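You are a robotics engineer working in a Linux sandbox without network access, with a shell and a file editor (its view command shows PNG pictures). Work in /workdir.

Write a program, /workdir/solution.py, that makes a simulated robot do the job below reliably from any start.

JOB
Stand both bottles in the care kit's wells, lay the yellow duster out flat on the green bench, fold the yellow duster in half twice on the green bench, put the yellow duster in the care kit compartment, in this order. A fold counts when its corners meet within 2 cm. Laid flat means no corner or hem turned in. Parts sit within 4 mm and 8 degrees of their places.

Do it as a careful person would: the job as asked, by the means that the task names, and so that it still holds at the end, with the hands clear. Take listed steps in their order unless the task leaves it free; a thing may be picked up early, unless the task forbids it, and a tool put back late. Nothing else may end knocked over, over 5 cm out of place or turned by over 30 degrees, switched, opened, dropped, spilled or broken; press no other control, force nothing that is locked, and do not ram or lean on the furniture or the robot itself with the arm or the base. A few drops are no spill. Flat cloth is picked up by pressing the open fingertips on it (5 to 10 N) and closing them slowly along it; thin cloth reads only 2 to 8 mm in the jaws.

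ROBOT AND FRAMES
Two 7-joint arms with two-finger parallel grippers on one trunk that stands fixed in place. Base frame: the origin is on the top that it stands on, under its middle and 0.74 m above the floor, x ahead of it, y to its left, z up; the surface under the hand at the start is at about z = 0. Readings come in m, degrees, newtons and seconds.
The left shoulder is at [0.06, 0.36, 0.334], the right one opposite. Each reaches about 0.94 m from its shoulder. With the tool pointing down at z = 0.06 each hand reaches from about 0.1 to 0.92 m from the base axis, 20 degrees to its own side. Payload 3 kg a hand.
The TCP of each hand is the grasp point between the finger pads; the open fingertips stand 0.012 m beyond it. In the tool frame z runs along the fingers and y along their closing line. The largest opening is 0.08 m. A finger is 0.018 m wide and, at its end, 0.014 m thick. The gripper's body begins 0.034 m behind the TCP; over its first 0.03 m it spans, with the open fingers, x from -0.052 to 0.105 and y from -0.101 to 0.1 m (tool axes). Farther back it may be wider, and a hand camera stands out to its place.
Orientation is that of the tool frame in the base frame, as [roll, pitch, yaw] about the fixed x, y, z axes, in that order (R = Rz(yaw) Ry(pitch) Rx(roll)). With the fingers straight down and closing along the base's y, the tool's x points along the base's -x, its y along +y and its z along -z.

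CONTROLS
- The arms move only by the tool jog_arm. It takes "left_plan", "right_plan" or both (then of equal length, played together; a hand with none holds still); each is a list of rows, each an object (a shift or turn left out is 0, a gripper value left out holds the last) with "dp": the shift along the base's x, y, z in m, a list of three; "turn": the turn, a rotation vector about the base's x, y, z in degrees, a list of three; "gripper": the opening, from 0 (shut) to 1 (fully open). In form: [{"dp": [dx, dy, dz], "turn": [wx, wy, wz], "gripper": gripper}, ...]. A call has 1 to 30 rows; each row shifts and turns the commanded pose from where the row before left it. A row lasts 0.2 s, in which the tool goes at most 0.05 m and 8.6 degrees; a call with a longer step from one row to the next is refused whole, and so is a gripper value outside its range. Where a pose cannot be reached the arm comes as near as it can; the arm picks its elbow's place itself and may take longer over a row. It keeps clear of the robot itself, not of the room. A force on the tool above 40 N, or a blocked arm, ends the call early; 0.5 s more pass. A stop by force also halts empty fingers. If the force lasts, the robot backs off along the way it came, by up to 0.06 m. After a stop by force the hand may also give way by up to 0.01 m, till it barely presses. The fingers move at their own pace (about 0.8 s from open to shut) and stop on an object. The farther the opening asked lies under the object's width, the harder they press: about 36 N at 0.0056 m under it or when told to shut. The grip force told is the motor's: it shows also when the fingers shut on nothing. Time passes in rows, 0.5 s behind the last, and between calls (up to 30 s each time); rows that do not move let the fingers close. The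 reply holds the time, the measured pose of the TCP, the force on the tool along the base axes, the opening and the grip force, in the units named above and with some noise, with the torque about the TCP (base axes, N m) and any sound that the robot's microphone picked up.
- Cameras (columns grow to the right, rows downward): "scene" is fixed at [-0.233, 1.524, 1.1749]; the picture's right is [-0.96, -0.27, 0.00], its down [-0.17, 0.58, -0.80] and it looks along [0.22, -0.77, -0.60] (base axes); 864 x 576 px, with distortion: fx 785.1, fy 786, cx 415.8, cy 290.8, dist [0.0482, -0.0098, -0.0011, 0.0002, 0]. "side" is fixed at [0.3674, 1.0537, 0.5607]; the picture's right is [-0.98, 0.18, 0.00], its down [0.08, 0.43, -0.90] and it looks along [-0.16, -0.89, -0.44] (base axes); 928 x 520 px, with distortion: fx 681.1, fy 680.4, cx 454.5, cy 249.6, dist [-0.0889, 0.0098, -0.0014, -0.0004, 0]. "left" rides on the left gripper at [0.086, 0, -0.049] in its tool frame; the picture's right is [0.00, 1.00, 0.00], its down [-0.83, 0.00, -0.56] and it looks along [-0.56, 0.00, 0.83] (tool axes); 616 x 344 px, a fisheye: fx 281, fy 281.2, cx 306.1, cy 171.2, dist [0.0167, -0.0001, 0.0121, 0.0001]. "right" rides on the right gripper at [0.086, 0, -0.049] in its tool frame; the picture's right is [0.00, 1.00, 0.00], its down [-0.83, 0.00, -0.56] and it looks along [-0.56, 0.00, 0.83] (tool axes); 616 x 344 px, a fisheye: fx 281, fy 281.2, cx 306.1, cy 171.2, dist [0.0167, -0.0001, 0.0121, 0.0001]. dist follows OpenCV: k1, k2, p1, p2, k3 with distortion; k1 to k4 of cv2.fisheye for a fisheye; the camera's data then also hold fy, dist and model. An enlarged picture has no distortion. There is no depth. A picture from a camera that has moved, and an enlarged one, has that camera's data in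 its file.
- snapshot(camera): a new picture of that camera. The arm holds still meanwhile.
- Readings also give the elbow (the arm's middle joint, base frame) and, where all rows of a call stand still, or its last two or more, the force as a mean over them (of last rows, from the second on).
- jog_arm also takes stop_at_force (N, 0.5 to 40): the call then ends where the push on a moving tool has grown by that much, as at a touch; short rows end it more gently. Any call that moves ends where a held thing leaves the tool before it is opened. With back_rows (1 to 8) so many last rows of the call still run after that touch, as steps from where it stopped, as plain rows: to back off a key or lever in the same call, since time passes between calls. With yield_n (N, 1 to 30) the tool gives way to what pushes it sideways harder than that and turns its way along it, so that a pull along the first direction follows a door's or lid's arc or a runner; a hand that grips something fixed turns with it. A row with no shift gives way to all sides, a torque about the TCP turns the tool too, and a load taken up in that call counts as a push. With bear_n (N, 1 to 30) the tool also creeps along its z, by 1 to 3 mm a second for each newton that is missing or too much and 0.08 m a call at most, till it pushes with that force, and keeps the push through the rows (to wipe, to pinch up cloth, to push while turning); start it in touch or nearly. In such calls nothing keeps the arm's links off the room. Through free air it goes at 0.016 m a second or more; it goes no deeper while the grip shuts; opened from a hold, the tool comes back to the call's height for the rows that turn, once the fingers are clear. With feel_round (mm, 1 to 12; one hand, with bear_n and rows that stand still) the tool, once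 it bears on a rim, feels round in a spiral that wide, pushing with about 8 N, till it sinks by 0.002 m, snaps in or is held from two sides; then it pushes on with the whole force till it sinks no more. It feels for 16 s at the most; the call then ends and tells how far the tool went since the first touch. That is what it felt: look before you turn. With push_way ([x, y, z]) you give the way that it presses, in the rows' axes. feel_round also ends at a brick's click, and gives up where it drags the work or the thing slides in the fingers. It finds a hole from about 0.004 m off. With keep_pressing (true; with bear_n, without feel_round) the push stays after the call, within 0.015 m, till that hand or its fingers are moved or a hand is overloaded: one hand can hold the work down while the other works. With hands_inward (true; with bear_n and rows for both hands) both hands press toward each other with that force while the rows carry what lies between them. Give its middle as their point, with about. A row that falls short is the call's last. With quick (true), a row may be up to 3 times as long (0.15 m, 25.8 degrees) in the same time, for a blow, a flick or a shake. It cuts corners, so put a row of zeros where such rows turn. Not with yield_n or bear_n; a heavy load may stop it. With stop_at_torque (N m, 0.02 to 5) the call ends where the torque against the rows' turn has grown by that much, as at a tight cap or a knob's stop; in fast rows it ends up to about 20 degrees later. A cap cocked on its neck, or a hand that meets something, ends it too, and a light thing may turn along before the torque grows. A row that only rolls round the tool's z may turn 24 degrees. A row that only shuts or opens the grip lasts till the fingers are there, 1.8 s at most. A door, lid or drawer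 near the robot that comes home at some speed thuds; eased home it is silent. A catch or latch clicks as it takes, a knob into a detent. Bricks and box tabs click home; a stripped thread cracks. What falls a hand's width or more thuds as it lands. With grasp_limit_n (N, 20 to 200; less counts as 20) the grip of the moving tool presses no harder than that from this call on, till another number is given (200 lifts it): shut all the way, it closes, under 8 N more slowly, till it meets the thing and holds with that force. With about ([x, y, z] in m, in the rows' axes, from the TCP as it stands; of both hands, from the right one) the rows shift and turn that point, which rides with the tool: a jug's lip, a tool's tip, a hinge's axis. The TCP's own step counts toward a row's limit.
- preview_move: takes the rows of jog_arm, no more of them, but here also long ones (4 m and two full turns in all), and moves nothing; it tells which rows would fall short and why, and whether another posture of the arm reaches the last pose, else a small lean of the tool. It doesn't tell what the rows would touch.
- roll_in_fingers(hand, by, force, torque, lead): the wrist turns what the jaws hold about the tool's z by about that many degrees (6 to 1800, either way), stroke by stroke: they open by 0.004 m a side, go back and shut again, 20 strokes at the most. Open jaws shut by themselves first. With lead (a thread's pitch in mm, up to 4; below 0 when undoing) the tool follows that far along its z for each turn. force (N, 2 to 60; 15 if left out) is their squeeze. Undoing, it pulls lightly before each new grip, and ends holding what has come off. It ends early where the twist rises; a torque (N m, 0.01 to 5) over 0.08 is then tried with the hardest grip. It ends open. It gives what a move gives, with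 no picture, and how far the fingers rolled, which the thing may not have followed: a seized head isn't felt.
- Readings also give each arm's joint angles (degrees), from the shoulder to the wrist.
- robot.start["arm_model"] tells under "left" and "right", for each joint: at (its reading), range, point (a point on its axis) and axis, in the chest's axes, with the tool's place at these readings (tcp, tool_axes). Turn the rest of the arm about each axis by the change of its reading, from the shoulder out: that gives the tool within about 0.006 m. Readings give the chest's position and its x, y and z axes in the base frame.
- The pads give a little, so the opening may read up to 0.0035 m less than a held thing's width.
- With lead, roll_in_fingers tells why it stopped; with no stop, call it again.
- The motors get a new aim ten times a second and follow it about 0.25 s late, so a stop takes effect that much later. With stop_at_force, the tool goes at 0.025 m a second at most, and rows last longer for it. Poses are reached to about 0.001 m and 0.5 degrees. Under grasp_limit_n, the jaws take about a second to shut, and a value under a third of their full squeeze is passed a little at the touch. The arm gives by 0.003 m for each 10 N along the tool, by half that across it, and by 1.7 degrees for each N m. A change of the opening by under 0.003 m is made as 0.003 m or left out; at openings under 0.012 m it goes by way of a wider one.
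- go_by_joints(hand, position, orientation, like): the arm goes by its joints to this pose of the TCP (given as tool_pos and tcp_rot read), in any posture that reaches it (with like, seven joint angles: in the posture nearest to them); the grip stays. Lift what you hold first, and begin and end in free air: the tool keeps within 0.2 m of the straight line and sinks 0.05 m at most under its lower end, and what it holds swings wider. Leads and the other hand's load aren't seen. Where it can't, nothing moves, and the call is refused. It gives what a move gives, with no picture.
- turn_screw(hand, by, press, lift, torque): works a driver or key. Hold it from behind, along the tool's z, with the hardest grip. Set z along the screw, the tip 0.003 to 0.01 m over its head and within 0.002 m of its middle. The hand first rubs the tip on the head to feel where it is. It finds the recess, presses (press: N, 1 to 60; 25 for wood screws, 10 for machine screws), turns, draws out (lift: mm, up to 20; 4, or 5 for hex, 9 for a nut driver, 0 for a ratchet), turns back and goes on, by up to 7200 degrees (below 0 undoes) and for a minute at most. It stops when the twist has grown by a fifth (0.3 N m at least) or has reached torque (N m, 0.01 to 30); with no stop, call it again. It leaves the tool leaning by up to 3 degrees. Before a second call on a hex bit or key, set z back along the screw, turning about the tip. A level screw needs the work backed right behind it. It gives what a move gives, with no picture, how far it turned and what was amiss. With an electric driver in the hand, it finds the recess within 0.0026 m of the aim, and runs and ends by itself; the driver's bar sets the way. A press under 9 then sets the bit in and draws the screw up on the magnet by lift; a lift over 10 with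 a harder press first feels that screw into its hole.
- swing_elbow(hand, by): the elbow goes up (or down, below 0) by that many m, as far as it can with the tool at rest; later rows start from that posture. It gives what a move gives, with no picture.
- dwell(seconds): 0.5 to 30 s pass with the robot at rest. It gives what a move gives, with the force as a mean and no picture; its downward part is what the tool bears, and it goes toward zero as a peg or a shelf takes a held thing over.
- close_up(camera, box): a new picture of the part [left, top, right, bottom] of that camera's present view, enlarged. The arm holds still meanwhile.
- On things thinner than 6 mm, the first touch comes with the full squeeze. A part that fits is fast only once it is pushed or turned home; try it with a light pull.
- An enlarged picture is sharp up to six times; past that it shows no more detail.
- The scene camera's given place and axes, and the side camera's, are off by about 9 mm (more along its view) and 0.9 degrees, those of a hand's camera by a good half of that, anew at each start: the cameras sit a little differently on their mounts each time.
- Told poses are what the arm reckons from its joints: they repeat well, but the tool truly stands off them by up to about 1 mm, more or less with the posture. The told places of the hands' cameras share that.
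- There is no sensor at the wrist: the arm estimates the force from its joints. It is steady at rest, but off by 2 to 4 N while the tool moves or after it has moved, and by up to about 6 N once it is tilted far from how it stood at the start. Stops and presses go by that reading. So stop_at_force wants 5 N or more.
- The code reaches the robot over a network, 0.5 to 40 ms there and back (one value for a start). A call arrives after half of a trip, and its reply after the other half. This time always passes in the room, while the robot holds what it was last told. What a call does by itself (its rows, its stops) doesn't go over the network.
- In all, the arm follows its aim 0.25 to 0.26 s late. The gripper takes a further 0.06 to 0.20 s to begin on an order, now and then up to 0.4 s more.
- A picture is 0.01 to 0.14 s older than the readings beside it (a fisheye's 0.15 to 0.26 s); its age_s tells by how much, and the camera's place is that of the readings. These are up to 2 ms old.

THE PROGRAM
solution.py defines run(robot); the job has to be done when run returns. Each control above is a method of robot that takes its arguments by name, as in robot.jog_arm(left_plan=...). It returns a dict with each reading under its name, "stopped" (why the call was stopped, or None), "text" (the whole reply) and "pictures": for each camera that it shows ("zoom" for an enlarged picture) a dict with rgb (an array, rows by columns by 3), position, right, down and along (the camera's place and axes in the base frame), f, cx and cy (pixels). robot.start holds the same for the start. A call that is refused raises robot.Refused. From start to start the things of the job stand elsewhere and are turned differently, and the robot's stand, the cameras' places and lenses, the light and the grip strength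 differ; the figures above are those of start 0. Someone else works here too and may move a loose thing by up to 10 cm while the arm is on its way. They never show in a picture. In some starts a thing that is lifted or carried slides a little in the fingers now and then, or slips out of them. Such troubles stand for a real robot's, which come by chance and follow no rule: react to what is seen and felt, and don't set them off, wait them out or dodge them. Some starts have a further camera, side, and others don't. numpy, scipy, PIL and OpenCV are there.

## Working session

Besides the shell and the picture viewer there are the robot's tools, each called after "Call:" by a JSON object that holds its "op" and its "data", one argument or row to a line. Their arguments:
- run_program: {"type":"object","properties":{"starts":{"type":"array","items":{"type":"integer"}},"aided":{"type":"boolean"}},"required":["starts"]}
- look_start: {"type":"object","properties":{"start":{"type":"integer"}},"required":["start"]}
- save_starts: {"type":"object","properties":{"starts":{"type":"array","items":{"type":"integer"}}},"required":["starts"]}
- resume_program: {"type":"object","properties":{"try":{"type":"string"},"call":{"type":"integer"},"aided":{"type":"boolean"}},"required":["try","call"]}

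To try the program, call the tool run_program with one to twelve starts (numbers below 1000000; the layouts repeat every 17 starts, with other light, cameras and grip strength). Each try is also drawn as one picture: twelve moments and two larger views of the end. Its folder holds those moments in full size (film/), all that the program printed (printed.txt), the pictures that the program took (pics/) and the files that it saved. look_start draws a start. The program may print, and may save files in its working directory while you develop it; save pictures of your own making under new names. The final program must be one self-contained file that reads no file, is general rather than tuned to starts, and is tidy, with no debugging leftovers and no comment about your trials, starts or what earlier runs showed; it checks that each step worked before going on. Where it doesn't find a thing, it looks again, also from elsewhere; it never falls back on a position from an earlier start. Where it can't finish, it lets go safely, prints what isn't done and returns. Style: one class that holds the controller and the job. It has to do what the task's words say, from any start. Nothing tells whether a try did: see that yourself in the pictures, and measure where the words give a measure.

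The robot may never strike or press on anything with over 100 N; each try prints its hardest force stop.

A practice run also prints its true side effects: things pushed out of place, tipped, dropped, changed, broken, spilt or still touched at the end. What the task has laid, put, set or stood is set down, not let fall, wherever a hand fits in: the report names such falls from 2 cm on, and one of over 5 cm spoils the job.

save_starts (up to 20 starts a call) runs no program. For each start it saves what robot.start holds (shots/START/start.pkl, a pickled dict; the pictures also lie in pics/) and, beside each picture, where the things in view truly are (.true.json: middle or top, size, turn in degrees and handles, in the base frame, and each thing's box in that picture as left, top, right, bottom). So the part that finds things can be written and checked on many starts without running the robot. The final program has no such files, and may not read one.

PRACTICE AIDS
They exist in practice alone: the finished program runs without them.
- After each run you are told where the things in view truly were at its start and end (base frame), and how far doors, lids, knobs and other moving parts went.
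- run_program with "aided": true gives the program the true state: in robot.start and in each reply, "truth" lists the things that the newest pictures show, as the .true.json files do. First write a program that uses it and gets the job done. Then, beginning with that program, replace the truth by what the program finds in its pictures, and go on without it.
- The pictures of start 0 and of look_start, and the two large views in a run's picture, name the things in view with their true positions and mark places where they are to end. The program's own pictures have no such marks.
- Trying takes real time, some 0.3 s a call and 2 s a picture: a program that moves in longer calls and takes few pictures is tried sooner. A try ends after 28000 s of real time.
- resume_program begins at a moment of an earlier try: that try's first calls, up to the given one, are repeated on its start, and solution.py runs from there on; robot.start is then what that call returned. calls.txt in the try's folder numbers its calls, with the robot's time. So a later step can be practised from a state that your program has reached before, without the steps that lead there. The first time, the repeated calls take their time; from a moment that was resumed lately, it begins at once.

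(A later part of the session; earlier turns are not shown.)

```bash
cd /workdir; cat src/60_cloth.py
```

```text
    # ------------------------------------------------------------------ handling the duster

    def off_kit(self, points):
        """How far points on the bench are from the kit."""
        return np.linalg.norm(np.maximum(np.abs(turned(points - self.kit[:2], -self.kit[2])) - KIT_HALF, 0), axis=-1)

    def ground_room(self, points):
        """How far points on the bench are from anything that stands on it."""
        cells = np.clip(np.rint((points - MAP_ORIGIN) / MAP_CELL).astype(int), 0, np.array(MAP_SHAPE) - 1)
        return np.minimum(self.room[cells[..., 0], cells[..., 1]], self.off_kit(points))

    def place_for(self, size, wish):
        """The middle of a free patch of bench of this size (along x and y), as little beside the wished one as can be."""
        middles = grid([wish[0]], np.arange(-0.1, 0.3, 0.01))
        patch = grid(*(np.linspace(-length / 2, length / 2, 12) for length in size))
        room = self.ground_room(middles[:, None] + patch).min(axis=1)
        return middles[np.argmin(np.linalg.norm(middles - wish, axis=1) + 5 * np.maximum(0.06 - room, 0))]

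    def touch_height(self, pose):
        """The TCP's height when the fingertips touch the bare bench, or the kit's floor."""
        inside = np.all(np.abs(turned(pose[:2] - self.kit[:2], -self.kit[2])) < KIT_HALF)
        return 0.012 * np.cos(np.radians(pose[4])) + 0.007 * abs(np.sin(np.radians(pose[4]))) + KIT_FLOOR * inside

    def above(self, poses, height):
        """These poses with the fingertips at a height over the ground."""
        return {hand: changed(pose, z=self.touch_height(pose) + height) for hand, pose in poses.items()}

    def holds_cloth(self, hand):
        return self.aim[hand][6] < 0.01 and self.state[hand + '_opening'] > 0.0008

    def press(self, poses, clear, depth):
        """Lowers each hand from a clear height till it meets the cloth, and presses it in by depth."""
        self.move(self.above(poses, clear))
        near, floor = self.above(poses, min(clear, 0.008)), self.above(poses, min(0.0003, 0.0028 - depth))
        for hand in poses:
            self.move({hand: near[hand], 'step': 0.005}, {hand: floor[hand], 'step': 0.002}, stop_at_force=7)
        log('touch', {h: round(self.measured(h)[2] - self.touch_height(poses[h]), 4) for h in poses})
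        pressed = {hand: changed(pose, z=max(self.measured(hand)[2] - depth, pose[2])) for hand, pose in floor.items()}
        self.move(pressed)
        return pressed

    def work_jaws(self, poses, inward, openings):
        """Takes pressed jaws through openings; the finger on the inward side, if there is one, stays in place.

        Without one the hands still creep a little, so that the robot doesn't wait for the jaws at each opening.
        """
        slides = {hand: 0.05 * heading(pose[3] + 90) if inward is None else inward / 2 for hand, pose in poses.items()}
        self.move(*({hand: changed(pose, pose[:2] + slides[hand] * (pose[6] - opening), opening=opening)
                     for hand, pose in poses.items() for opening in [openings[hand][stage]]}
                    for stage in range(len(next(iter(openings.values()))))), {'rows': 4})

    def pinch(self, poses, clear, inward=None, readings=None, depth=0.0025):
        """Presses the open fingertips on the cloth and closes them. Returns whether all hands then hold cloth.

        A hand whose jaws read outside their range of readings wipes its pleat out and tries a wider or narrower one.
        """
        hands, readings = list(poses), dict(zip(poses, readings or [ANY_LAYERS] * 2))
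        for attempt in range(3):
            pressed = self.press(poses, clear, depth)
            self.pinch_width.update({hand: pose[6] for hand, pose in poses.items()})
            openings = {hand: [*np.linspace(pose[6], 0.013, 5), 0.0] for hand, pose in poses.items()}
            self.work_jaws(pressed, inward, {hand: stages[1:] for hand, stages in openings.items()})
            for _ in range(3):
                self.move({hand: changed(self.aim[hand], z=self.aim[hand][2] + 0.002, opening=0.0) for hand in poses
                           if self.state['stopped'] or (self.state[hand + '_finger_force'] < 12
                                                        and self.state[hand + '_opening'] > 0.004)}, {'rows': 3})
            log('RES pinch', attempt, {h: (self.state[h + '_opening'], self.state[h + '_finger_force'], poses[h][[0, 1, 3, 4, 6]]) for h in poses})
            lack = {hand: np.sign(np.clip(reading, *readings[hand]) - reading)
                    for hand in poses for reading in [self.state[hand + '_opening']]}
            poses = {hand: changed(pose, opening=min(pose[6] + 0.007 * lack[hand], FULL_OPENING))
                     for hand, pose in poses.items() if lack[hand]}
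            if attempt == 2 or not poses:
                break
            self.work_jaws({hand: pressed[hand] for hand in poses}, inward, {hand: openings[hand][-2::-1] for hand in poses})
            self.move(self.above({hand: self.aim[hand] for hand in poses}, clear))
        return all(map(self.holds_cloth, hands))

    def drop_cloth(self):
        """Lowers whatever cloth is held to the bench, opens the jaws and lifts the hands."""
        hands = [hand for hand in HANDS if self.aim[hand][6] == 0 or self.aim[hand][2] < 0.08]
        if hands:
            low, high = self.leaned({hand: [changed(self.aim[hand], z=z) for z in (0.024, TRAVEL_HEIGHT)] for hand in hands})
            self.move({hand: low[hand] for hand in hands if self.holds_cloth(hand) and self.aim[hand][2] > 0.04})
            opened = {hand: changed(self.aim[hand], opening=max(self.aim[hand][6], 0.04)) for hand in hands}
            self.move(opened, {'rows': 2}, {hand: changed(high[hand], opening=opened[hand][6]) for hand in hands})

    @staticmethod
    def carry_tracks(poses, turn, path, apart):
        """Tracks that lift the cloth at these poses, turn it, and take the middle of the hands along a path."""
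        centre = np.mean([pose[:2] for pose in poses], axis=0)
        top = path[0][2]
        stops = [(centre + (path[0][:2] - centre) * share, z, share, None)
                 for share, z in ((0, 0.014), (0, 0.1), (0.33, 0.7 * top), (0.66, top), (1, top))]
        stops += [(point[:2], point[2], 1, apart) for point in path[1:]]
        return [np.array([changed(pose, z=z, yaw=pose[3] + turn * share, xy=xy + turned(
            pose[:2] - centre if width is None else unit(pose[:2] - centre) * width / 2, turn * share))
            for xy, z, share, width in stops]) for pose in poses]

    @staticmethod
    def path_to(end, forward, stops):
        """The TCP's points at stops, each a distance short of the end and a height of the fingertips."""
        return [raised(end - forward * short, 0.012 + height) for short, height in stops]

    @staticmethod
    def glide(length, travel):
        """Stops on which cloth that hangs this long touches the bench on the move, and trails behind."""
        return [(travel, length + 0.05), (travel, length + 0.015), (travel - 0.09, length - 0.03), (0.33 * travel, 0.45 * length)]

    def stretched(self, legs, widest):
        """Draws the hands apart till the cloth is taut. Returns the legs with the hands that far apart."""
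        line = self.aim[LEFT][:2] - self.aim[RIGHT][:2]
        wider = unit(line) * np.clip((widest - np.linalg.norm(line)) / 2, 0.003, 0.06)
        self.move({hand: changed(self.aim[hand], xy=self.aim[hand][:2] + SIDE[hand] * wider) for hand in HANDS},
                  step=0.003, stop_at_force=6)
        apart = np.linalg.norm(self.aim[LEFT][:2] - self.aim[RIGHT][:2]) - 0.004
        log('RES stretch', round(np.linalg.norm(line), 3), round(apart, 3), self.state['left_wrist_force'], self.state['right_wrist_force'])
        return self.leaned({hand: [changed(leg[hand], xy=(leg[LEFT][:2] + leg[RIGHT][:2] + SIDE[hand] * apart * unit(line)) / 2)
                                   for leg in legs] for hand in HANDS}, SMOOTH)

    # ------------------------------------------------------------------ laying the duster flat

    @staticmethod
    def tip_spot(duster, tip):
        """A pinch across a tip of the outline: its pose, by how much its yaw may differ, and what the jaws may read."""
        outline = duster['outline']
        inward = unit(outline[np.linalg.norm(outline - tip, axis=1) < 0.05].mean(axis=0) - tip)
        return pose_of(tip + 0.018 * inward, 0.014, bearing(inward), opening=0.05), 35, ANY_LAYERS

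    @staticmethod
    def corner_spot(point, along, inward, readings=ANY_LAYERS):
        """A pinch in a corner, for carrying the hem that runs along from it."""
        return pose_of(point + (HEM_INSET + PINCH / 2) * inward + (FINGER_HALF + 0.001) * along, 0.014,
                       bearing(inward) - 90, opening=PINCH), 0, readings

    def hang_out(self, spot):
        """Lifts the duster by one spot and trails it out along y, which brings a corner to its far end.

        Returns where the spot has come to lie, or None.
        """
        pose, play, _ = spot
        middle = self.place_for((0.16, 0.44), (0.4, 0.12))
        ends = [middle + 0.2 * forward for forward in np.array([[0, -1], [0, 1]])]
        paths = [self.path_to(end, unit(end - middle), self.glide(0.4, 0.5) + [(0.03, 0.05), (0, 0.012)]) for end in ends]
        ways = [(20 * np.maximum(0.1 - self.off_kit(path[0][:2]), 0), self.carry_tracks([pose], 0, path, None), [play])
                for path in paths]
        index, legs = self.approach(self.plans_for(ways), WORST_COST)
        if not legs:
            return None
        if self.pinch(legs[0], 0.03) and self.move(*shut(legs[1:])):
            self.duster_place = middle
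        self.drop_cloth()
        return ends[index]

    def spread(self, spots, inward):
        """Lifts the duster by two spots, stretches it between the hands and trails it out along x.

        For a hem, inward is the direction from it into the cloth. Returns whether it was tried.
        """
        poses, plays, readings = zip(*spots)
        line = poses[0][:2] - poses[1][:2]
        if inward is None:
            widest, ahead, stops = 0.39, 0.09, self.glide(0.2, 0.27) + [(0.02, 0.03), (0, 0.012)]
        else:
            widest, ahead, stops = 0.285, 0.05 - HEM_INSET, LANDING
        apart = np.clip(widest, np.linalg.norm(line), np.linalg.norm(line) + 0.05)
        ways, courses = [], []
        for angle, side, shift in itertools.product((0, 25, -25, 180, 155, 205), (90, -90), (0.035, 0, -0.035, -0.07)):
            turn, forward = wrapped(angle + side - bearing(line)), heading(angle)
            trails = inward is None or turned(inward, turn) @ forward < 0
            if trails and abs(turn) < 120 and abs(shift - 0.03 * forward[0]) < 0.07:
                middle = self.place_for((0.24, apart + 0.02), (0.39 + 0.01 * forward[0] + shift, 0.02))
                path = self.path_to(middle + ahead * forward, forward, stops)
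                ways.append((abs(turn) / 90 + 30 * abs(shift) + 6 * abs(forward[1]),
                             self.carry_tracks(poses, turn, path, apart), plays))
                courses.append((middle, forward))
        index, legs = self.approach(self.plans_for(ways), WORST_COST)
        if not legs:
            return False
        if self.pinch(legs[0], 0.012, readings=readings) and self.move(*shut(legs[1:5])):
            self.duster_place, self.laid = courses[index]
            legs = self.stretched(shut(legs[4:]), widest + 0.03)
            if inward is None:
                self.move(*legs[1:-1], {'rows': 1}, {**self.above(legs[-1], stops[-1][1]), 'step': 0.008}, step=0.035)
            elif self.move(legs[0]) and self.land(legs[1:]):
                self.work_jaws(self.press(legs[-1], 0.005, 0.002), -self.laid,
                               {hand: np.linspace(0, self.pinch_width[hand] + 0.002, 4)[1:] for hand in HANDS})
        self.drop_cloth()
        return True

    def land(self, legs):
        """Lays the hanging duster down briskly, so that its hem flies back and doesn't turn under."""
        return (self.move({**legs[0], 'step': 0.04}, {'rows': 1}, *legs[1:-1], step=0.1, quick=True)
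                and self.move({**self.above(legs[-1], 0.005), 'step': 0.008}))

    def tug(self, duster, second):
        """Presses the fingertips on the most pleated hem, or on the one opposite, and draws it outward.

        Returns whether it was tried.
        """
        hems = [np.roll(duster['quad'], -index, axis=0) for index in range(4)]
        depths = np.array([np.linalg.norm(hem[2:].mean(axis=0) - hem[:2].mean(axis=0)) for hem in hems])
        shares = grid(np.linspace(0.05, 0.95, 30), np.linspace(0.04, 0.4, 90))
        pleats = [np.mean(self.shading_at(duster, hem[0] + shares @ (hem[[1, 3]] - hem[0])) ** 2) for hem in hems]
        index = (np.argmax(pleats * np.exp(-depths / 0.006)) + 2 * second) % 4
        along = unit(hems[index][1] - hems[index][0])
        outward, way = -across(along), max(depths.max(), DUSTER - 0.01) - depths[index] + 0.035
        tracks = [np.array([pose_of(corner + 0.04 * side * along + (gone - 0.008) * outward, 0.014, bearing(outward), opening=0.05)
                            for gone in (0, way)]) for corner, side in zip(hems[index], (1, -1))]
        legs = self.approach(self.plans_for([(0, tracks, [0, 0])], STEADY), 3 * WORST_COST)[1]
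        if not legs:
            return False
        self.tugged = duster['area']
        pressed = self.press(legs[0], 0.01, 0.0012)
        self.move({hand: changed(pose, z=pressed[hand][2]) for hand, pose in legs[1].items()}, {'rows': 1}, step=0.015)
        self.drop_cloth()
        return True

    def hem_options(self, duster):
        """(merit, two spots, direction into the cloth) of the hems by which the duster can be lifted.

        A merit is the log odds of having the duster's own hem and corners there, rather than folds.
        """
        options, outline, spread_out = [], duster['outline'], duster['area'] > 0.65
        layers = ANY_LAYERS if spread_out else ONE_LAYER

        def merit_of(corner, side):
            patch = corner['point'] + grid(*[np.arange(0.007, 0.06, 0.001)] * 2) @ np.array(corner['sides'])
            return corner['merit'] + corner['hems'][side] - spread_out * np.percentile(self.shading_at(duster, patch), 97) / 0.03

        def whole(along):
            return np.clip((np.ptp(duster['quad'] @ along) - np.ptp(duster['quad'] @ across(along))) / 0.02, -0.8, 0.8)

        for corner, side in itertools.product(duster['corners'], (0, 1)):
            along = unit(corner['ends'][side] - corner['point'])
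            inward = across(along) * (1, -1)[side]
            offsets = outline - corner['point']
            reach = np.where(np.abs(offsets @ inward) < 0.025 + 0.12 * offsets @ along, offsets @ along, 0)
            end, length = outline[np.argmax(reach)], reach.max()
            if corner['runs'][side] < 0.07 or not 0.22 < length < 0.335:
                continue
            spot, merit = self.corner_spot(corner['point'], along, corner['sides'][1 - side], layers), merit_of(corner, side)
            mate = min(duster['corners'], key=lambda other: np.linalg.norm(other['point'] - end))
            if np.linalg.norm(mate['point'] - end) < 0.03 and merit_of(mate, 1 - side) > -0.5 and length > 0.27:
                options.append((1.5 + (merit + merit_of(mate, 1 - side)) / 2 + spread_out * whole(along),
                                [spot, self.corner_spot(mate['point'], -along, mate['sides'][side], layers)], inward))
            elif not spread_out or merit > 0:
                options.append((merit - 9 * abs(length - 0.29) - spread_out, [spot, self.tip_spot(duster, end)], inward))
        if spread_out:
            options += [(1.5 - duster['missing'][[index, index - 1]].sum() / 0.02, *self.frame_hem(duster, index))
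                        for index in range(4)]
        return options

    def frame_hem(self, duster, index):
        """The two spots of the hem that ends at this corner of a spread duster, and the direction into the cloth."""
        frame, outline = duster['frame'][[index - 1, index]], duster['outline']
        along = unit(frame[1] - frame[0])
        nearest = [outline[np.argmin(np.linalg.norm(outline - point, axis=1))] for point in frame]
        return [self.corner_spot(point, way * along, across(along)) for point, way in zip(nearest, (1, -1))], across(along)

    def turn_out(self, anchor, forward):
        """Flips a hem or corner that lies turned back: one fingertip holds the cloth, the other pushes forward."""
        openings = np.linspace(0.008, FULL_OPENING, 10)
        track = np.array([pose_of(anchor + forward * opening / 2, 0.018, bearing(forward) - 90, opening=opening)
                          for opening in openings[[0, -1]]])
        legs = self.approach(self.plans_for([(0, [track], [0])], STEADY), 2 * WORST_COST)[1]
        if legs:
            (hand, pose), = self.press(legs[0], 0.018, 0.002).items()
            self.move(*({hand: tipped(changed(pose, pose[:2] + forward * (opening - openings[0]) / 2, opening=opening), forward,
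                                      -np.degrees(0.0008 / (opening + 0.014)))} for opening in openings), {'rows': 2})
            self.move({hand: changed(self.aim[hand], z=TRAVEL_HEIGHT)})

    @staticmethod
    def is_flat(duster, leeway):
        """Whether the duster is a full, smooth square with straight hems and four sharp corners."""
        log('flat?', leeway, duster['sides'], duster['waviness'], duster['missing'], duster['relief'])
        return (DUSTER - duster['sides'].min() < min(0.007 * leeway, 0.011) and duster['waviness'] < 0.0052 * leeway
                and duster['missing'].max() < min(0.0072 * leeway, 0.009) and duster['relief'] < 0.11 * leeway ** 2)

    def touch_up(self, duster, tried):
        """Mends a nearly flat duster by a means that isn't yet in the list of those tried. Returns whether there was one.

        A turned corner is wiped out, and a pleat is tugged out.
        """
        if duster['area'] < 0.62 or duster['fill'] < 0.84:
            return False
        for index in np.argsort(-duster['missing']):
            corner, outward = duster['quad'][index], unit(duster['quad'][index] - duster['middle'])
            way = tuple(np.sign(turned(outward, 20)))
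            if 0.0072 <= duster['missing'][index] < 0.035 and way not in tried:
                tried.append(way)
                self.turn_out(corner - (2 * duster['missing'][index] + 0.03) * outward, outward)
                return True
        while duster['missing'].max() < 0.011 and tried.count('tug') < 2:
            tried.append('tug')
            if self.tug(duster, tried.count('tug') == 2 and duster['area'] < self.tugged + 0.018):
                return True
        return False

    def lay_flat(self):
        """Lifts the duster and trails it out, by ever better spots, till it lies flat.

        Hung by any spot it shows a corner, hung by that the opposite one, and spread by both a hem.
        """
        best, stalled, hangs, tried, held, leeway = 0.0, 0, 0, [], np.array([0.4, -0.5]), 1.0
        for _ in range(80):
            duster = self.see_duster()
            if self.is_flat(duster, leeway):
                return duster
            leeway = min(leeway + 0.04 * (duster['area'] > 0.94), 1.5)
            if self.touch_up(duster, tried):
                continue
            tried = []
            best, stalled = (duster['area'], 0) if duster['area'] > min(best + 0.045, 0.73) else (best, stalled + 1)
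            outline = duster['outline'][::2]
            apart = np.linalg.norm(outline[:, None] - outline, axis=2)
            tips = [self.tip_spot(duster, outline[index]) for index in np.unravel_index(np.argmax(apart), apart.shape)]
            options = [option for option in self.hem_options(duster) if option[0] > stalled - 0.3 or duster['area'] > 0.73]
            options = sorted(options, key=lambda option: self.chance.normal(-option[0], 0.25))[:4]
            if hangs and apart.max() > 0.365 - 0.02 * hangs:
                options.append((0, tips, None))
            log('  merits', stalled, [round(o[0], 1) for o in options], np.round([c['merit'] for c in duster['corners']], 1))
            if stalled < 4 and any(self.spread(*option[1:]) for option in options):
                hangs = 0
                continue
            corners = sorted(duster['corners'], key=lambda corner: -corner['merit'])
            spots = [self.tip_spot(duster, corner['tip']) for corner in corners
                     if corner['merit'] > 0.8 and min(corner['runs']) > 0.03]
            spots = (spots + sorted(tips, key=lambda spot: -np.linalg.norm(spot[0][:2] - held))) * (hangs < 4)
            ends = map(self.hang_out, spots + [self.tip_spot(duster, point) for point in self.chance.choice(outline, 6)])
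            held = next((end for end in ends if end is not None), held)
            best, hangs = 0.0, hangs % 4 + 1
        raise Trouble('the duster does not lie flat')
```

```bash
cd /workdir; cat src/80_stow.py src/90_job.py; cat dev/e_all.py; cat dev/e_tmp.py; cat dev/build.sh
```

```text
    # ------------------------------------------------------------------ putting the duster away

    def slide_way(self, packet, goal, turn):
        """The cost and the (x, y, turn) stops of a way on which the folded duster slides clear of everything."""
        start, rim = packet['middle'], packet['frame'] - packet['middle']
        rim = np.concatenate([rim, rim / 3, (rim + np.roll(rim, 1, axis=0)) / 2])
        vias = grid(*(mean + np.arange(-5, 6) * 0.04 for mean in (start + goal) / 2), [0, turn / 2, turn])
        share = np.linspace(0, 1, 7)[:, None, None]
        first, last = np.append(start, 0), np.append(goal, turn)
        stops = np.concatenate([first + (vias - first) * share[:-1], vias + (last - vias) * share])
        angles = np.radians(stops[..., 2, None, None])
        points = stops[..., None, :2] + np.cos(angles) * rim + np.sin(angles) * rim[:, ::-1] * [-1, 1]
        room = self.ground_room(points).min(axis=-1)
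        lack = np.maximum(0.015 - room, 0) + 0.1 * (room <= 0)
        costs = 100 * lack.sum(axis=0) + 2 * np.linalg.norm(np.diff(stops[..., :2], axis=0), axis=-1).sum(axis=0)
        return costs.min(), stops[::2, np.argmin(costs)]

    def stroke_plans(self, stops):
        """Yields the plans on which one hand slides the folded duster through as many of the stops as it can."""
        for count in range(len(stops), 1, -1):
            track = np.array([pose_of(stop[:2], 0.02, stop[2], opening=0.06) for stop in stops[:count]])
            ways = [(0, [changed(track, yaw=track[:, 3] + angle)], [0]) for angle in range(0, 180, 20)]
            yield from (plan for plan in itertools.islice(self.plans_for(ways, 0.1), 2) if self.feasible(plan[2]))

    def slide(self, stops):
        """Presses open fingertips on the folded duster's middle and slides it through (x, y, turn) stops.

        Returns through how many degrees it was turned.
        """
        done = 0
        while done < len(stops) - 1:
            legs = self.approach(self.stroke_plans(stops[done:]), np.inf, len(stops))[1]
            if not legs:
                break
            (hand, pressed), = self.press(legs[0], 0.025, 0.0008).items()
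            self.move(*(self.above(leg, pressed[2] - self.touch_height(pressed)) for leg in legs[1:]), step=0.02)
            self.duster_place = self.aim[hand][:2]
            self.move({hand: changed(self.aim[hand], z=TRAVEL_HEIGHT)})
            done += len(legs) - 1
        return stops[done, 2]

    def entry(self, angle):
        """For the folded duster coming from this side of the kit: where its middle waits, where the drag ends,
        and by how much it brushes a bottle on the way."""
        middle, outward = COMPARTMENT_MIDDLE - [0.012 * abs(np.sin(np.radians(angle))), 0], heading(angle)
        diamond = turned(SQUARE * DUSTER / 4, angle + 45)
        diamond = np.concatenate([diamond + (np.roll(diamond, 1, axis=0) - diamond) * share for share in (0, 0.25, 0.5, 0.75)])
        back = next(back for back in np.arange(0.15, 0.4, 0.005)
                    if (np.abs(middle + back * outward + diamond) - KIT_HALF).max(axis=1).min() > 0.032)
        ahead = min(0.085, *((COMPARTMENT_HALF - 0.025) / np.maximum(np.abs(outward), 0.01)))
        passing = min(abs((bottle['well'] - middle) @ across(outward)) - bottle['radius'] for bottle in BOTTLES.values())
        brush = max(0.115 - passing, 0) * (outward[0] > 0)
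        return self.on_kit(middle + back * outward), self.on_kit(middle - ahead * outward), brush

    @staticmethod
    def drag_ways(tip, forward, end, cost=0.0):
        """Ways on which the jaws take the folded duster's closed corner and draw it over the kit's rim."""
        start = tip - BEAK * forward
        stops = ((start, 0.014, 0), (start + 0.015 * forward, 0.055, 0), (0.72 * start + 0.28 * end, 0.07, 0.5),
                 (0.5 * start + 0.5 * end, 0.07, 1), (end - 0.06 * forward, 0.065, 1), (end, 0.034, 1))
        return [(cost + abs(twist) / 15, [np.array([
            pose_of(xy, z, bearing(forward) + twist * share, opening=0.078 if z < 0.02 else 0.03) for xy, z, share in stops])], [0])
            for twist in (0, -35, 35)]

    def plan_entry(self, packet, closed):
        """The stops of the slide and the end of the drag that get the duster into the kit."""
        ways, courses = [], []
        for angle, farther in itertools.product(range(60, 301, 15), (0.0, 0.08)):
            forward, (waiting, end, brush) = -heading(angle + self.kit[2]), self.entry(angle)
            waiting = waiting - farther * forward
            cost, stops = self.slide_way(packet, waiting, wrapped(bearing(forward) - bearing(closed)))
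            if cost < 5:
                cost += abs(wrapped(angle - 45, 90)) / 45 + 10 * farther + 150 * brush
                ways += self.drag_ways(waiting + DUSTER / 8 ** 0.5 * forward, forward, end, cost)
                courses += [(stops, end, angle, farther)] * 3
        for cost, index, legs in self.plans_for(ways, 0.02):
            if self.feasible(legs):
                log('RES entry', round(cost, 1), courses[index][1:], index % 3, list(legs[0]))
                return courses[index][:2]
        raise Trouble('there is no room to draw the duster into the care kit')

    def draw_in(self, tip, closed, end):
        """Takes the folded duster by its closed corner and draws it into the compartment. Returns whether it was tried."""
        plans = self.plans_for(self.drag_ways(tip, closed, end), 0.02)
        legs = self.approach((plan for plan in plans if self.feasible(plan[2], 0.005)), np.inf, 6)[1]
        if legs and self.pinch(legs[0], 0.012, depth=0.0):
            if self.move({**shut(legs)[1], 'step': 0.012}, *shut(legs[2:]), step=0.018):
                self.duster_place = self.on_kit(COMPARTMENT_MIDDLE)
        self.drop_cloth()
        return bool(legs)

    def overhang_of(self, packet):
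        """How far the folded duster's middle, and its outline, lie beyond the compartment's walls."""
        return [(np.abs(turned(points - self.on_kit(COMPARTMENT_MIDDLE), -self.kit[2])) - COMPARTMENT_HALF).max()
                for points in (packet['middle'], packet['outline'])]

    def put_away(self, packet, closed):
        """Slides the folded duster next to the kit, its closed corner first, and draws it into the compartment.

        Returns whether it lies there still folded.
        """
        entry, kit, allowed = None, self.kit, 0.002
        for _ in range(9):
            tip = max(packet['frame'], key=lambda corner: corner @ closed)
            closed = unit(tip - packet['middle'])
            middle, outline = self.overhang_of(packet)
            log('RES overhang', round(middle, 3), round(outline, 3))
            if not self.is_folded_twice(packet, closed, middle < -0.03):
                return False
            if outline < allowed:
                return True
            if middle < -0.03:
                allowed += 0.008
                turn = wrapped(self.kit[2] - bearing(packet['frame'][1] - packet['frame'][0]), 90)
                closed = turned(closed, self.slide(np.linspace([*packet['middle'], 0], [*self.on_kit(COMPARTMENT_MIDDLE), turn], 3)))
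            else:
                self.check_kit()
                waits = (entry and np.linalg.norm(self.kit[:2] - kit[:2]) < 0.008 and closed @ unit(entry[1] - tip) > 0.93
                         and np.linalg.norm(packet['middle'] - entry[0][-1, :2]) < 0.03)
                if not (waits and self.draw_in(tip, closed, entry[1])):
                    entry, kit = self.plan_entry(packet, closed), self.kit
                    closed = turned(closed, self.slide(entry[0]))
            packet = self.see_duster()
            if self.off_kit(packet['middle']) < 0.05:
                self.follow_kit([packet['view']])
        return False

    # ------------------------------------------------------------------ the job

    def stow_duster(self):
        """Lays the duster flat, folds it twice and puts it away; begins anew where a step has come out badly."""
        for _ in range(10):
            try:
                self.check_kit()
                crease = self.fold_once(self.lay_flat())
                strip = self.see_duster()
                if self.is_folded_once(strip, crease):
                    closed = self.fold_again(strip, crease)
                    if self.put_away(self.see_duster(), closed):
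                        return
            except Trouble as trouble:
                print('beginning anew:', trouble)
                log('RES trouble', trouble)
                self.drop_cloth()
        raise Trouble('the duster is not folded and put away')
LIMIT = 2300
def closeup(j, tag, point, yaw=None, distance=0.2):
    hand = LEFT if point[1] > 0 else RIGHT
    v = j.look_at(hand, raised(point, 0.005), distance, yaw, 200)
    keep = {k: v[k] for k in v if k not in ('red', 'blue', 'light', 'bench', 'yellow', 'smooth', 'shading')}
    pickle.dump(dict(view=keep, truth=j.robot.truth['yellow duster'], point=point), open(f'c{j.count:02d}_{tag}.pkl', 'wb'))

def is_folded_once(j, d, crease):
    C = report(j, 'F1')[:, :2]
    D = np.sort(np.linalg.norm(C[:, None] - C, axis=2), axis=1)
    ok = 0.11 < d['size'][0] < 0.2 and d['size'][1] > 0.25
    if ok:
        for k, corner in enumerate(d['quad'][np.argsort(d['quad'] @ crease)[:2]]): closeup(j, f'F1{k}', corner + 0.2 * (d['middle'] - corner))
    return ok and D[:, 1].max() < 0.022
def is_folded_twice(j, d, closed, stowed):
    C = report(j, 'IN' if stowed else 'F2')[:, :2]
    ok = d['size'][1] < 0.2 and d['size'][0] > 0.135
    if ok: closeup(j, 'F2', d['middle'] - 0.075 * closed, distance=0.24 if stowed else 0.2)
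    return ok and np.linalg.norm(C[:, None] - C, axis=2).max() < 0.026
Job.is_folded_once, Job.is_folded_twice = is_folded_once, is_folded_twice

def run(robot):
    j = Job(Spy(robot))
    j.chance = np.random.default_rng(j.robot.id + 5)
    j.survey()
    for name in BOTTLES:
        try: j.stow_bottle(name)
        except Trouble as t: log('RES trouble', t)
    try:
        j.stow_duster()
        j.note(what='DONE')
    except TimeUp:
        pass
    except Trouble as t: log('RES trouble', t)
    j.travel({})
def run(robot):
    j = resumed(robot)
    d = j.see_duster(); C = report(j, 'before')
    crease = np.array([0, np.sign((d['middle'] - C[:, :2].mean(axis=0))[1])])
    closed = j.fold_again(d, crease)
    log('RES done', j.put_away(j.see_duster(), closed))
#!/bin/bash
# build.sh [experiment.py ...]
cd /workdir
if [ -z "$1" ]; then cat src/*.py > solution.py; else cat $(ls src/*.py | grep -v 99_) dev/starts.py dev/debug.py "$@" > solution.py; fi
python3 -c "import ast;ast.parse(open('solution.py').read())" && wc -l solution.py
```

```bash
cd /workdir; ls dev | head -100; ls -d runs/04[0-4]*; ls runs/044*/ ; cat runs/044*/log.txt | cut -c1-250 | head -60
```

```text
base0.py
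base1.py
base2.py
base3.py
build.sh
debug.py
e_all.py
e_all_resume.py
e_bottle.py
e_flat.py
e_fold.py
e_land.py
e_pinch.py
e_put.py
e_study.py
e_study_f2.py
e_study_land.py
e_study_put.py
e_study_turn.py
e_survey.py
e_tmp.py
fake.py
lg.py
mkstate.py
mont.py
seq.py
side.py
starts.py
state.py
state_ear.py
state_flap.py
state_flat.py
state_packet.py
state_strip.py
runs/040_start13
runs/041_start13
runs/042_start13
runs/043_start13
runs/044_start13
calls.txt
film
film.png
log.txt
n01.jpg
n01.pkl
pics
printed.txt
solution.py
   truth [[0.56, -0.038, 0.001], [0.242, -0.039, 0.001], [0.241, -0.042, 0.005], [0.556, -0.043, 0.001]] open 0.52 top 0.014 sides [0.318 0.005 0.315 0.006]
RES variant {'slide': False, 'w': 0.05, 'o': 0.008, 'up': 0.052}
  #1 jog_arm rt=2 t=355.3 | l3 [0.4385, -0.0414, 0.3786] F=[0.0, 2.8, 1.2] o=0.0798 g=0.0 | r3 [0.5002, -0.3706, 0.3015] F=[-1.0, -0.9, 1.4] o=0.0798 g=0.2
  #2 close_up rt=3 t=None
RES preview 2.6 {'stopped': None, 'text': 'right hand would fall short: row 2, 3 (row 2: the arm would meet the other arm; short by 0.675 m and 0.0 degrees; another posture of the arm reaches the last pose)', 'right hand would fall short': 'row 2, 3 
RES preview 0.1 {'stopped': None, 'text': 'every row is in reach', 'every row is in reach': '', 'truth': [{'name': 'wooden care kit', 'centre': [0.304, -0.544, 0.015], 'size': [0.27, 0.21, 0.03], 'yaw': -167.0, 'tilt': 0, 'foot_top_z': [0.0, 0.03]}, 
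  #3 jog_arm rt=12 t=360.5 | l17 [0.398, 0.0988, 0.0647] F=[-0.6, -0.4, 1.3] o=0.0738 g=0.0 | r17 [0.3995, -0.0233, 0.0644] F=[-0.6, -2.8, 0.8] o=0.0736 g=0.0
  #4 swing_elbow rt=14 t=362.3
elbow left ([0.272, 0.4103, 0.5771], [-29.7, 30.7, 48.1, 150.7, -57.0, 5.7, -20.4]) -> [0.2443, 0.3521, 0.6031] [-16.3, 22.7, 46.0, 155.7, 0.9, -0.4, -64.8]
  #5 jog_arm rt=15 t=363.0 | l1 [0.3985, 0.0985, 0.0304] F=[-0.4, -0.5, -0.4] o=0.0738 g=0.1 | r1 [0.3995, -0.0226, 0.0312] F=[0.0, -1.3, 0.4] o=0.0736 g=0.1
  #6 jog_arm rt=21 t=364.9 | l6 [0.3979, 0.0992, 0.0165] F=[-0.9, -0.1, 0.5] o=0.0738 g=0.1
  !! stopped in row 6 (left hand): the force on the tool changed by as much as was asked; the commanded pose now lies on the row's line, as far along as the tool got [] q=[-4.4, 30.9, 33.2, 152.8, -0.4, -7.1, -65.8] [34.6, 26.4, 14.8, 138.7, 66.3, 6.
  #7 jog_arm rt=28 t=367.0 | r6 [0.399, -0.0224, 0.0172] F=[-0.1, -0.9, 2.6] o=0.0736 g=0.1
  !! stopped in row 6 (right hand): the force on the tool changed by as much as was asked; the commanded pose now lies on the row's line, as far along as the tool got [] q=[-4.4, 30.9, 33.2, 152.8, -0.4, -7.2, -65.8] [32.8, 29.2, 16.8, 137.2, 68.8, 4
touch {'left': np.float64(0.0029), 'right': np.float64(0.0036)}
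  #8 jog_arm rt=31 t=367.7 | l1 [0.3992, 0.0997, 0.0161] F=[-1.4, -0.4, 3.7] o=0.0741 g=0.3 | r1 [0.3991, -0.0226, 0.0167] F=[-1.4, -0.4, 12.7] o=0.0736 g=0.0
  #9 jog_arm rt=47 t=370.8 | l5 [0.3999, 0.0991, 0.0161] F=[-0.4, -1.0, 5.7] o=0.0076 g=0.6 | r5 [0.3997, -0.0226, 0.0168] F=[0.8, -0.2, 10.2] o=0.0076 g=0.2
  #10 jog_arm rt=74 t=375.8 | l22 [0.2496, 0.0991, 0.1486] F=[-1.2, 3.1, 0.6] o=0.0076 g=0.7 | r22 [0.2483, -0.0235, 0.1482] F=[-0.8, -2.3, 0.1] o=0.0076 g=0.0
  #11 jog_arm rt=100 t=380.5 | l21 [0.4772, 0.0995, 0.0382] F=[-0.1, 2.8, 1.1] o=0.0076 g=0.6 | r21 [0.4772, -0.0236, 0.038] F=[0.4, -3.3, 0.8] o=0.0076 g=0.1
  #12 jog_arm rt=111 t=382.8 | l8 [0.5222, 0.0997, 0.0379] F=[-0.7, 3.5, 0.8] o=0.0237 g=0.0 | r8 [0.522, -0.0235, 0.0374] F=[-0.2, -1.1, -0.3] o=0.0237 g=0.0
  #13 jog_arm rt=113 t=383.7 | l2 [0.5221, 0.0996, 0.1206] F=[-0.3, 2.2, 0.1] o=0.0237 g=0.1 | r2 [0.5213, -0.0236, 0.1203] F=[1.8, -1.2, -0.1] o=0.0237 g=0.1
  #14 jog_arm rt=117 t=387.5 | l16 [0.4791, 0.0337, 0.3784] F=[0.5, 1.9, 0.7] o=0.08 g=0.1 | r16 [0.4996, -0.3708, 0.2994] F=[0.3, 0.8, 1.2] o=0.0796 g=0.0
  #15 close_up rt=119 t=None
   truth [[0.347, -0.036, 0.001], [0.345, -0.038, 0.003], [0.35, -0.044, 0.005], [0.376, -0.048, 0.001]] open 0.27 top 0.03 sides [0.003 0.008 0.027 0.031]
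RES RESULT F2  d01 d23 d12 d30 d02 d13 [ 3. 27.  8. 31.  9. 33.] [0.164 0.169] 0.93
RES note 1 F2 0 0.288 0.27 call 15 rt 119
  #16 jog_arm rt=122 t=390.2 | l9 [0.4998, 0.3696, 0.3012] F=[-1.0, 1.3, 0.0] o=0.08 g=0.1
  #17 jog_arm rt=126 t=393.8 | l15 [0.4999, 0.3697, 0.3012] F=[-1.0, 1.3, 0.1] o=0.08 g=0.1 | r15 [0.4781, 0.034, 0.0612] F=[0.8, -1.9, 0.8] o=0.0497 g=0.1
  #18 jog_arm rt=128 t=394.5 | r1 [0.4784, 0.0341, 0.0368] F=[0.1, -3.1, 0.5] o=0.0497 g=0.0
  #19 jog_arm rt=137 t=396.9 | r8 [0.479, 0.0345, 0.0155] F=[0.1, -1.7, 2.5] o=0.0497 g=0.0
  !! stopped in row 8 (right hand): the force on the tool changed by as much as was asked; the commanded pose now lies on the row's line, as far along as the tool got [] q=[-30.1, -12.3, 27.8, 133.7, 5.5, 67.2, -6.2] [41.2, 36.6, 1.8, 119.1, -2.4, 24
touch {'right': np.float64(0.0035)}
  #20 jog_arm rt=141 t=397.6 | r1 [0.4787, 0.0344, 0.0153] F=[1.1, -1.4, 7.2] o=0.0495 g=0.1
  #21 jog_arm rt=155 t=400.7 | r6 [0.4782, 0.0337, 0.0274] F=[0.0, -1.2, 2.8] o=0.0115 g=19.1
  #22 jog_arm rt=169 t=403.7 | r12 [0.4472, -0.0864, 0.0274] F=[-1.1, -1.3, 0.5] o=0.011 g=17.4
  #23 jog_arm rt=197 t=409.2 | r19 [0.3041, -0.4103, 0.0514] F=[1.7, -0.9, -0.4] o=0.011 g=17.6
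```

```bash
cd /workdir; cat dev/debug.py; cat dev/mkstate.py; cat tmp/f2c.py
```

```text
# ======================= development only =======================
import time, pickle
np.set_printoptions(precision=3, suppress=True, linewidth=220)
LOG = open('log.txt', 'w')
def log(*a):
    print(*a, file=LOG, flush=True)

class TimeUp(Exception): pass
class Spy:
    def __init__(self, robot):
        self.last = 0; self.r = robot; self.start = robot.start; self.Refused = robot.Refused
        self.t0 = time.time(); self.n = 0; self.truth = {}; self.note(robot.start)
        self.id = STARTS.get(tuple(robot.start['left_tool_pos']), int(robot.start['left_tool_pos'][0] * 1e4) % 100 + 100)
    def note(self, s):
        for t in s.get('truth') or []:
            was = self.truth.get(t['name'])
            if was and any(k in t['name'] for k in ('kit', 'bottle', 'brush', ' tin')) and 'centre' in t and np.linalg.norm(np.subtract(t['centre'], was['centre'])) > 0.003:
                log('RES MOVED', t['name'], was['centre'], t['centre'], t.get('tilt'))
            self.truth[t['name']] = t
            if t['name'] == 'yellow duster' and t['own_corners'] != getattr(self, 'last', 0) and s.get('pictures'):
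                self.last = t['own_corners']
                C = np.array(t['own_corners'])
                log('   truth', t['own_corners'], 'open', t['lies_open'], 'top', t['top_z'], 'sides', np.linalg.norm(C - np.roll(C, -1, 0), axis=1))
    def __getattr__(self, name):
        f = getattr(self.r, name)
        def call(**kw):
            s = f(**kw); self.n += 1
            head = f"  #{self.n} {name} rt={time.time()-self.t0:.0f} t={s.get('clock')}"
            if name == 'jog_arm':
                extra = [l for l in s['text'].split('\n') if not l.startswith(('clock', 'left_', 'right_', 'chest', 'left joints', 'right joints', 'stop'))]
                for h in HANDS:
                    if h + '_plan' in kw:
                        head += f" | {h[0]}{len(kw[h+'_plan'])} {s[h+'_tool_pos']} F={s[h+'_wrist_force']} o={s[h+'_opening']} g={s[h+'_finger_force']}"
                if s['stopped'] or extra: head += f"\n  !! {s['stopped']} {extra} q={s['left_joint angles']} {s['right_joint angles']}"
            log(head); self.note(s)
            return s
        return call

LIMIT = 1700
import sys
_see = Job.see_duster
def see_duster(self):
    self.duster = _see(self)
    return self.duster
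Job.see_duster = see_duster
NAMES = dict(hang_out='hang', spread='hem', tug='tug', turn_out='wipe', fold_once='fold1', fold_again='fold2', slide='slide', draw_in='drag')
def note(self, poses=None, cost=0, what=None):
    duster = self.duster
    frame = sys._getframe()
    while what is None:
        frame = frame.f_back; what = NAMES.get(frame.f_code.co_name)
        if what == 'hem' and frame.f_locals['inward'] is None: what = 'tips'
    if time.time() - self.robot.t0 > LIMIT and what in ('hang', 'tips', 'hem'): raise TimeUp
    self.count = getattr(self, 'count', 0) + 1
    v = duster['view']; mid = duster['middle']; cell = 0.001; o = mid - 0.24
    im = np.clip(top_view(v, v['rgb'], o, (480, 480), cell, 0.002), 0, 255).astype(np.uint8)[..., ::-1].copy()
    px = lambda p: tuple(int(round(t)) for t in ((np.asarray(p)[:2] - o) / cell)[::-1])
    T = self.robot.truth.get('yellow duster')
    if T:
        for c in T['own_corners']: cv2.circle(im, px(c), 5, (0, 0, 255), 1, cv2.LINE_AA)
    for h, p in (poses or {}).items():
        u = heading(p[3] + 90) * p[6] / 2
        cv2.line(im, px(p[:2] - u), px(p[:2] + u), (255, 0, 0) if h == LEFT else (255, 0, 255), 2, cv2.LINE_AA)
    cv2.putText(im, f"{self.robot.id}.{self.count} {what} a={duster['area']:.2f} T={T['lies_open'] if T else '-'}", (3, 470), 0, 0.8, (255, 255, 255), 2, cv2.LINE_AA)
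    cv2.imwrite(f'n{self.count:02d}.jpg', im)
    log('RES note', self.count, what, round(cost, 1), round(duster['area'], 3), T['lies_open'] if T else '', 'call', self.robot.n, 'rt', round(time.time() - self.robot.t0))
    keep = {k: v[k] for k in v if k not in ('red', 'blue', 'light', 'bench', 'yellow', 'smooth', 'shading')}
    pickle.dump(dict(view=keep, truth=T, kit=self.kit, bottles=self.bottles, walls=self.walls, room=None if self.room is None else self.room.astype(np.float16), err=self.camera_error, bench=self.bench_colour, aim=self.aim, call=self.robot.n), open(f'n{self.count:02d}.pkl', 'wb'))
Job.note = note

def report(j, what, variant=''):
    C = np.array(j.robot.truth['yellow duster']['own_corners'])
    D = np.linalg.norm(C[:, None] - C, axis=2) * 1000
    log('RES RESULT', what, variant, 'd01 d23 d12 d30 d02 d13', np.round([D[0, 1], D[2, 3], D[1, 2], D[3, 0], D[0, 2], D[1, 3]]), j.duster['size'], round(j.duster['fill'], 2))
    j.note(what=what)
    return C

# mkstate.py runs/013_start13/n09.pkl -> dev/state.py
import sys,pickle,zlib,base64,numpy as np
f=sys.argv[1]; d=pickle.load(open(f,'rb')); sid=int(f.split('start')[1].split('/')[0])
st=pickle.load(open(f'/workdir/shots/{sid}/start.pkl','rb'))
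cams={h:{k:(v if k!='rgb' else v.shape) for k,v in st['pictures'][h].items()} for h in ('left','right')}
S=dict(kit=d['kit'],bottles=d['bottles'],walls=d['walls'],free=np.packbits(d['room']>0),err=d['err'],bench=d['bench'],aim=d['aim'],cams=cams,id=sid,truth=d['truth'])
b=base64.b64encode(zlib.compress(pickle.dumps(S))).decode()
open('/workdir/dev/state.py','w').write(f'''
def resumed(robot):
    import zlib, base64
    S = pickle.loads(zlib.decompress(base64.b64decode("{b}")))
    spy = Spy(robot); spy.id = S['id']
    spy.start = dict(robot.start, pictures={{h: dict(c, rgb=np.zeros(c['rgb'], np.uint8)) for h, c in S['cams'].items()}})
    spy.start['arm_model'] = {st['arm_model']!r}
    j = Job(spy)
    j.kit, j.bottles, j.walls, j.camera_error, j.bench_colour, j.aim = S['kit'], S['bottles'], S['walls'], S['err'], S['bench'], S['aim']
    j.free = np.unpackbits(S['free'])[:450 * 800].reshape(450, 800)
    j.free = cv2.morphologyEx(j.free, cv2.MORPH_CLOSE, disc(14))
    j.room = cv2.distanceTransform(j.free.astype(np.uint8), cv2.DIST_L2, 5) * MAP_CELL
    j.duster_place = np.mean(S['truth']['own_corners'], axis=0)[:2]
    return j
''')
print('call',d['call'],len(b))
import glob,pickle,re,numpy as np,sys
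np.set_printoptions(precision=0,suppress=True,linewidth=200)
for d in sorted(sum((glob.glob(g) for g in sys.argv[1:]),[])):
    land=np.array([1,0]),np.array([0.45,0])
    for l in open(d+'/log.txt'):
        if l.startswith('RES landing'):
            v=[float(x) for x in re.findall(r'-?\d+\.?\d*',l)]; land=np.array(v[1:3]),np.array(v[3:5])
        if l.startswith('RES note') and l.split()[3]=='fold2':
            n=int(l.split()[2])
            try: A,B=(np.array(pickle.load(open(f'{d}/n{k:02d}.pkl','rb'))['truth']['own_corners']) for k in (n,n+1))
            except Exception: continue
            fw,end=land; side=np.array([-fw[1],fw[0]])
            mid=A.mean(0)
            print(d[-12:], n)
            for i in np.lexsort((A[:,2],A[:,0]>mid[0])):
                print('    ',i,'front' if A[i,0]>mid[0] else 'rear ', 'before',(A[i]-[mid[0],mid[1],0])*1000,'after',np.array([(B[i,:2]-end)@fw,(B[i,:2]-end)@side,B[i,2]])*1000)
```

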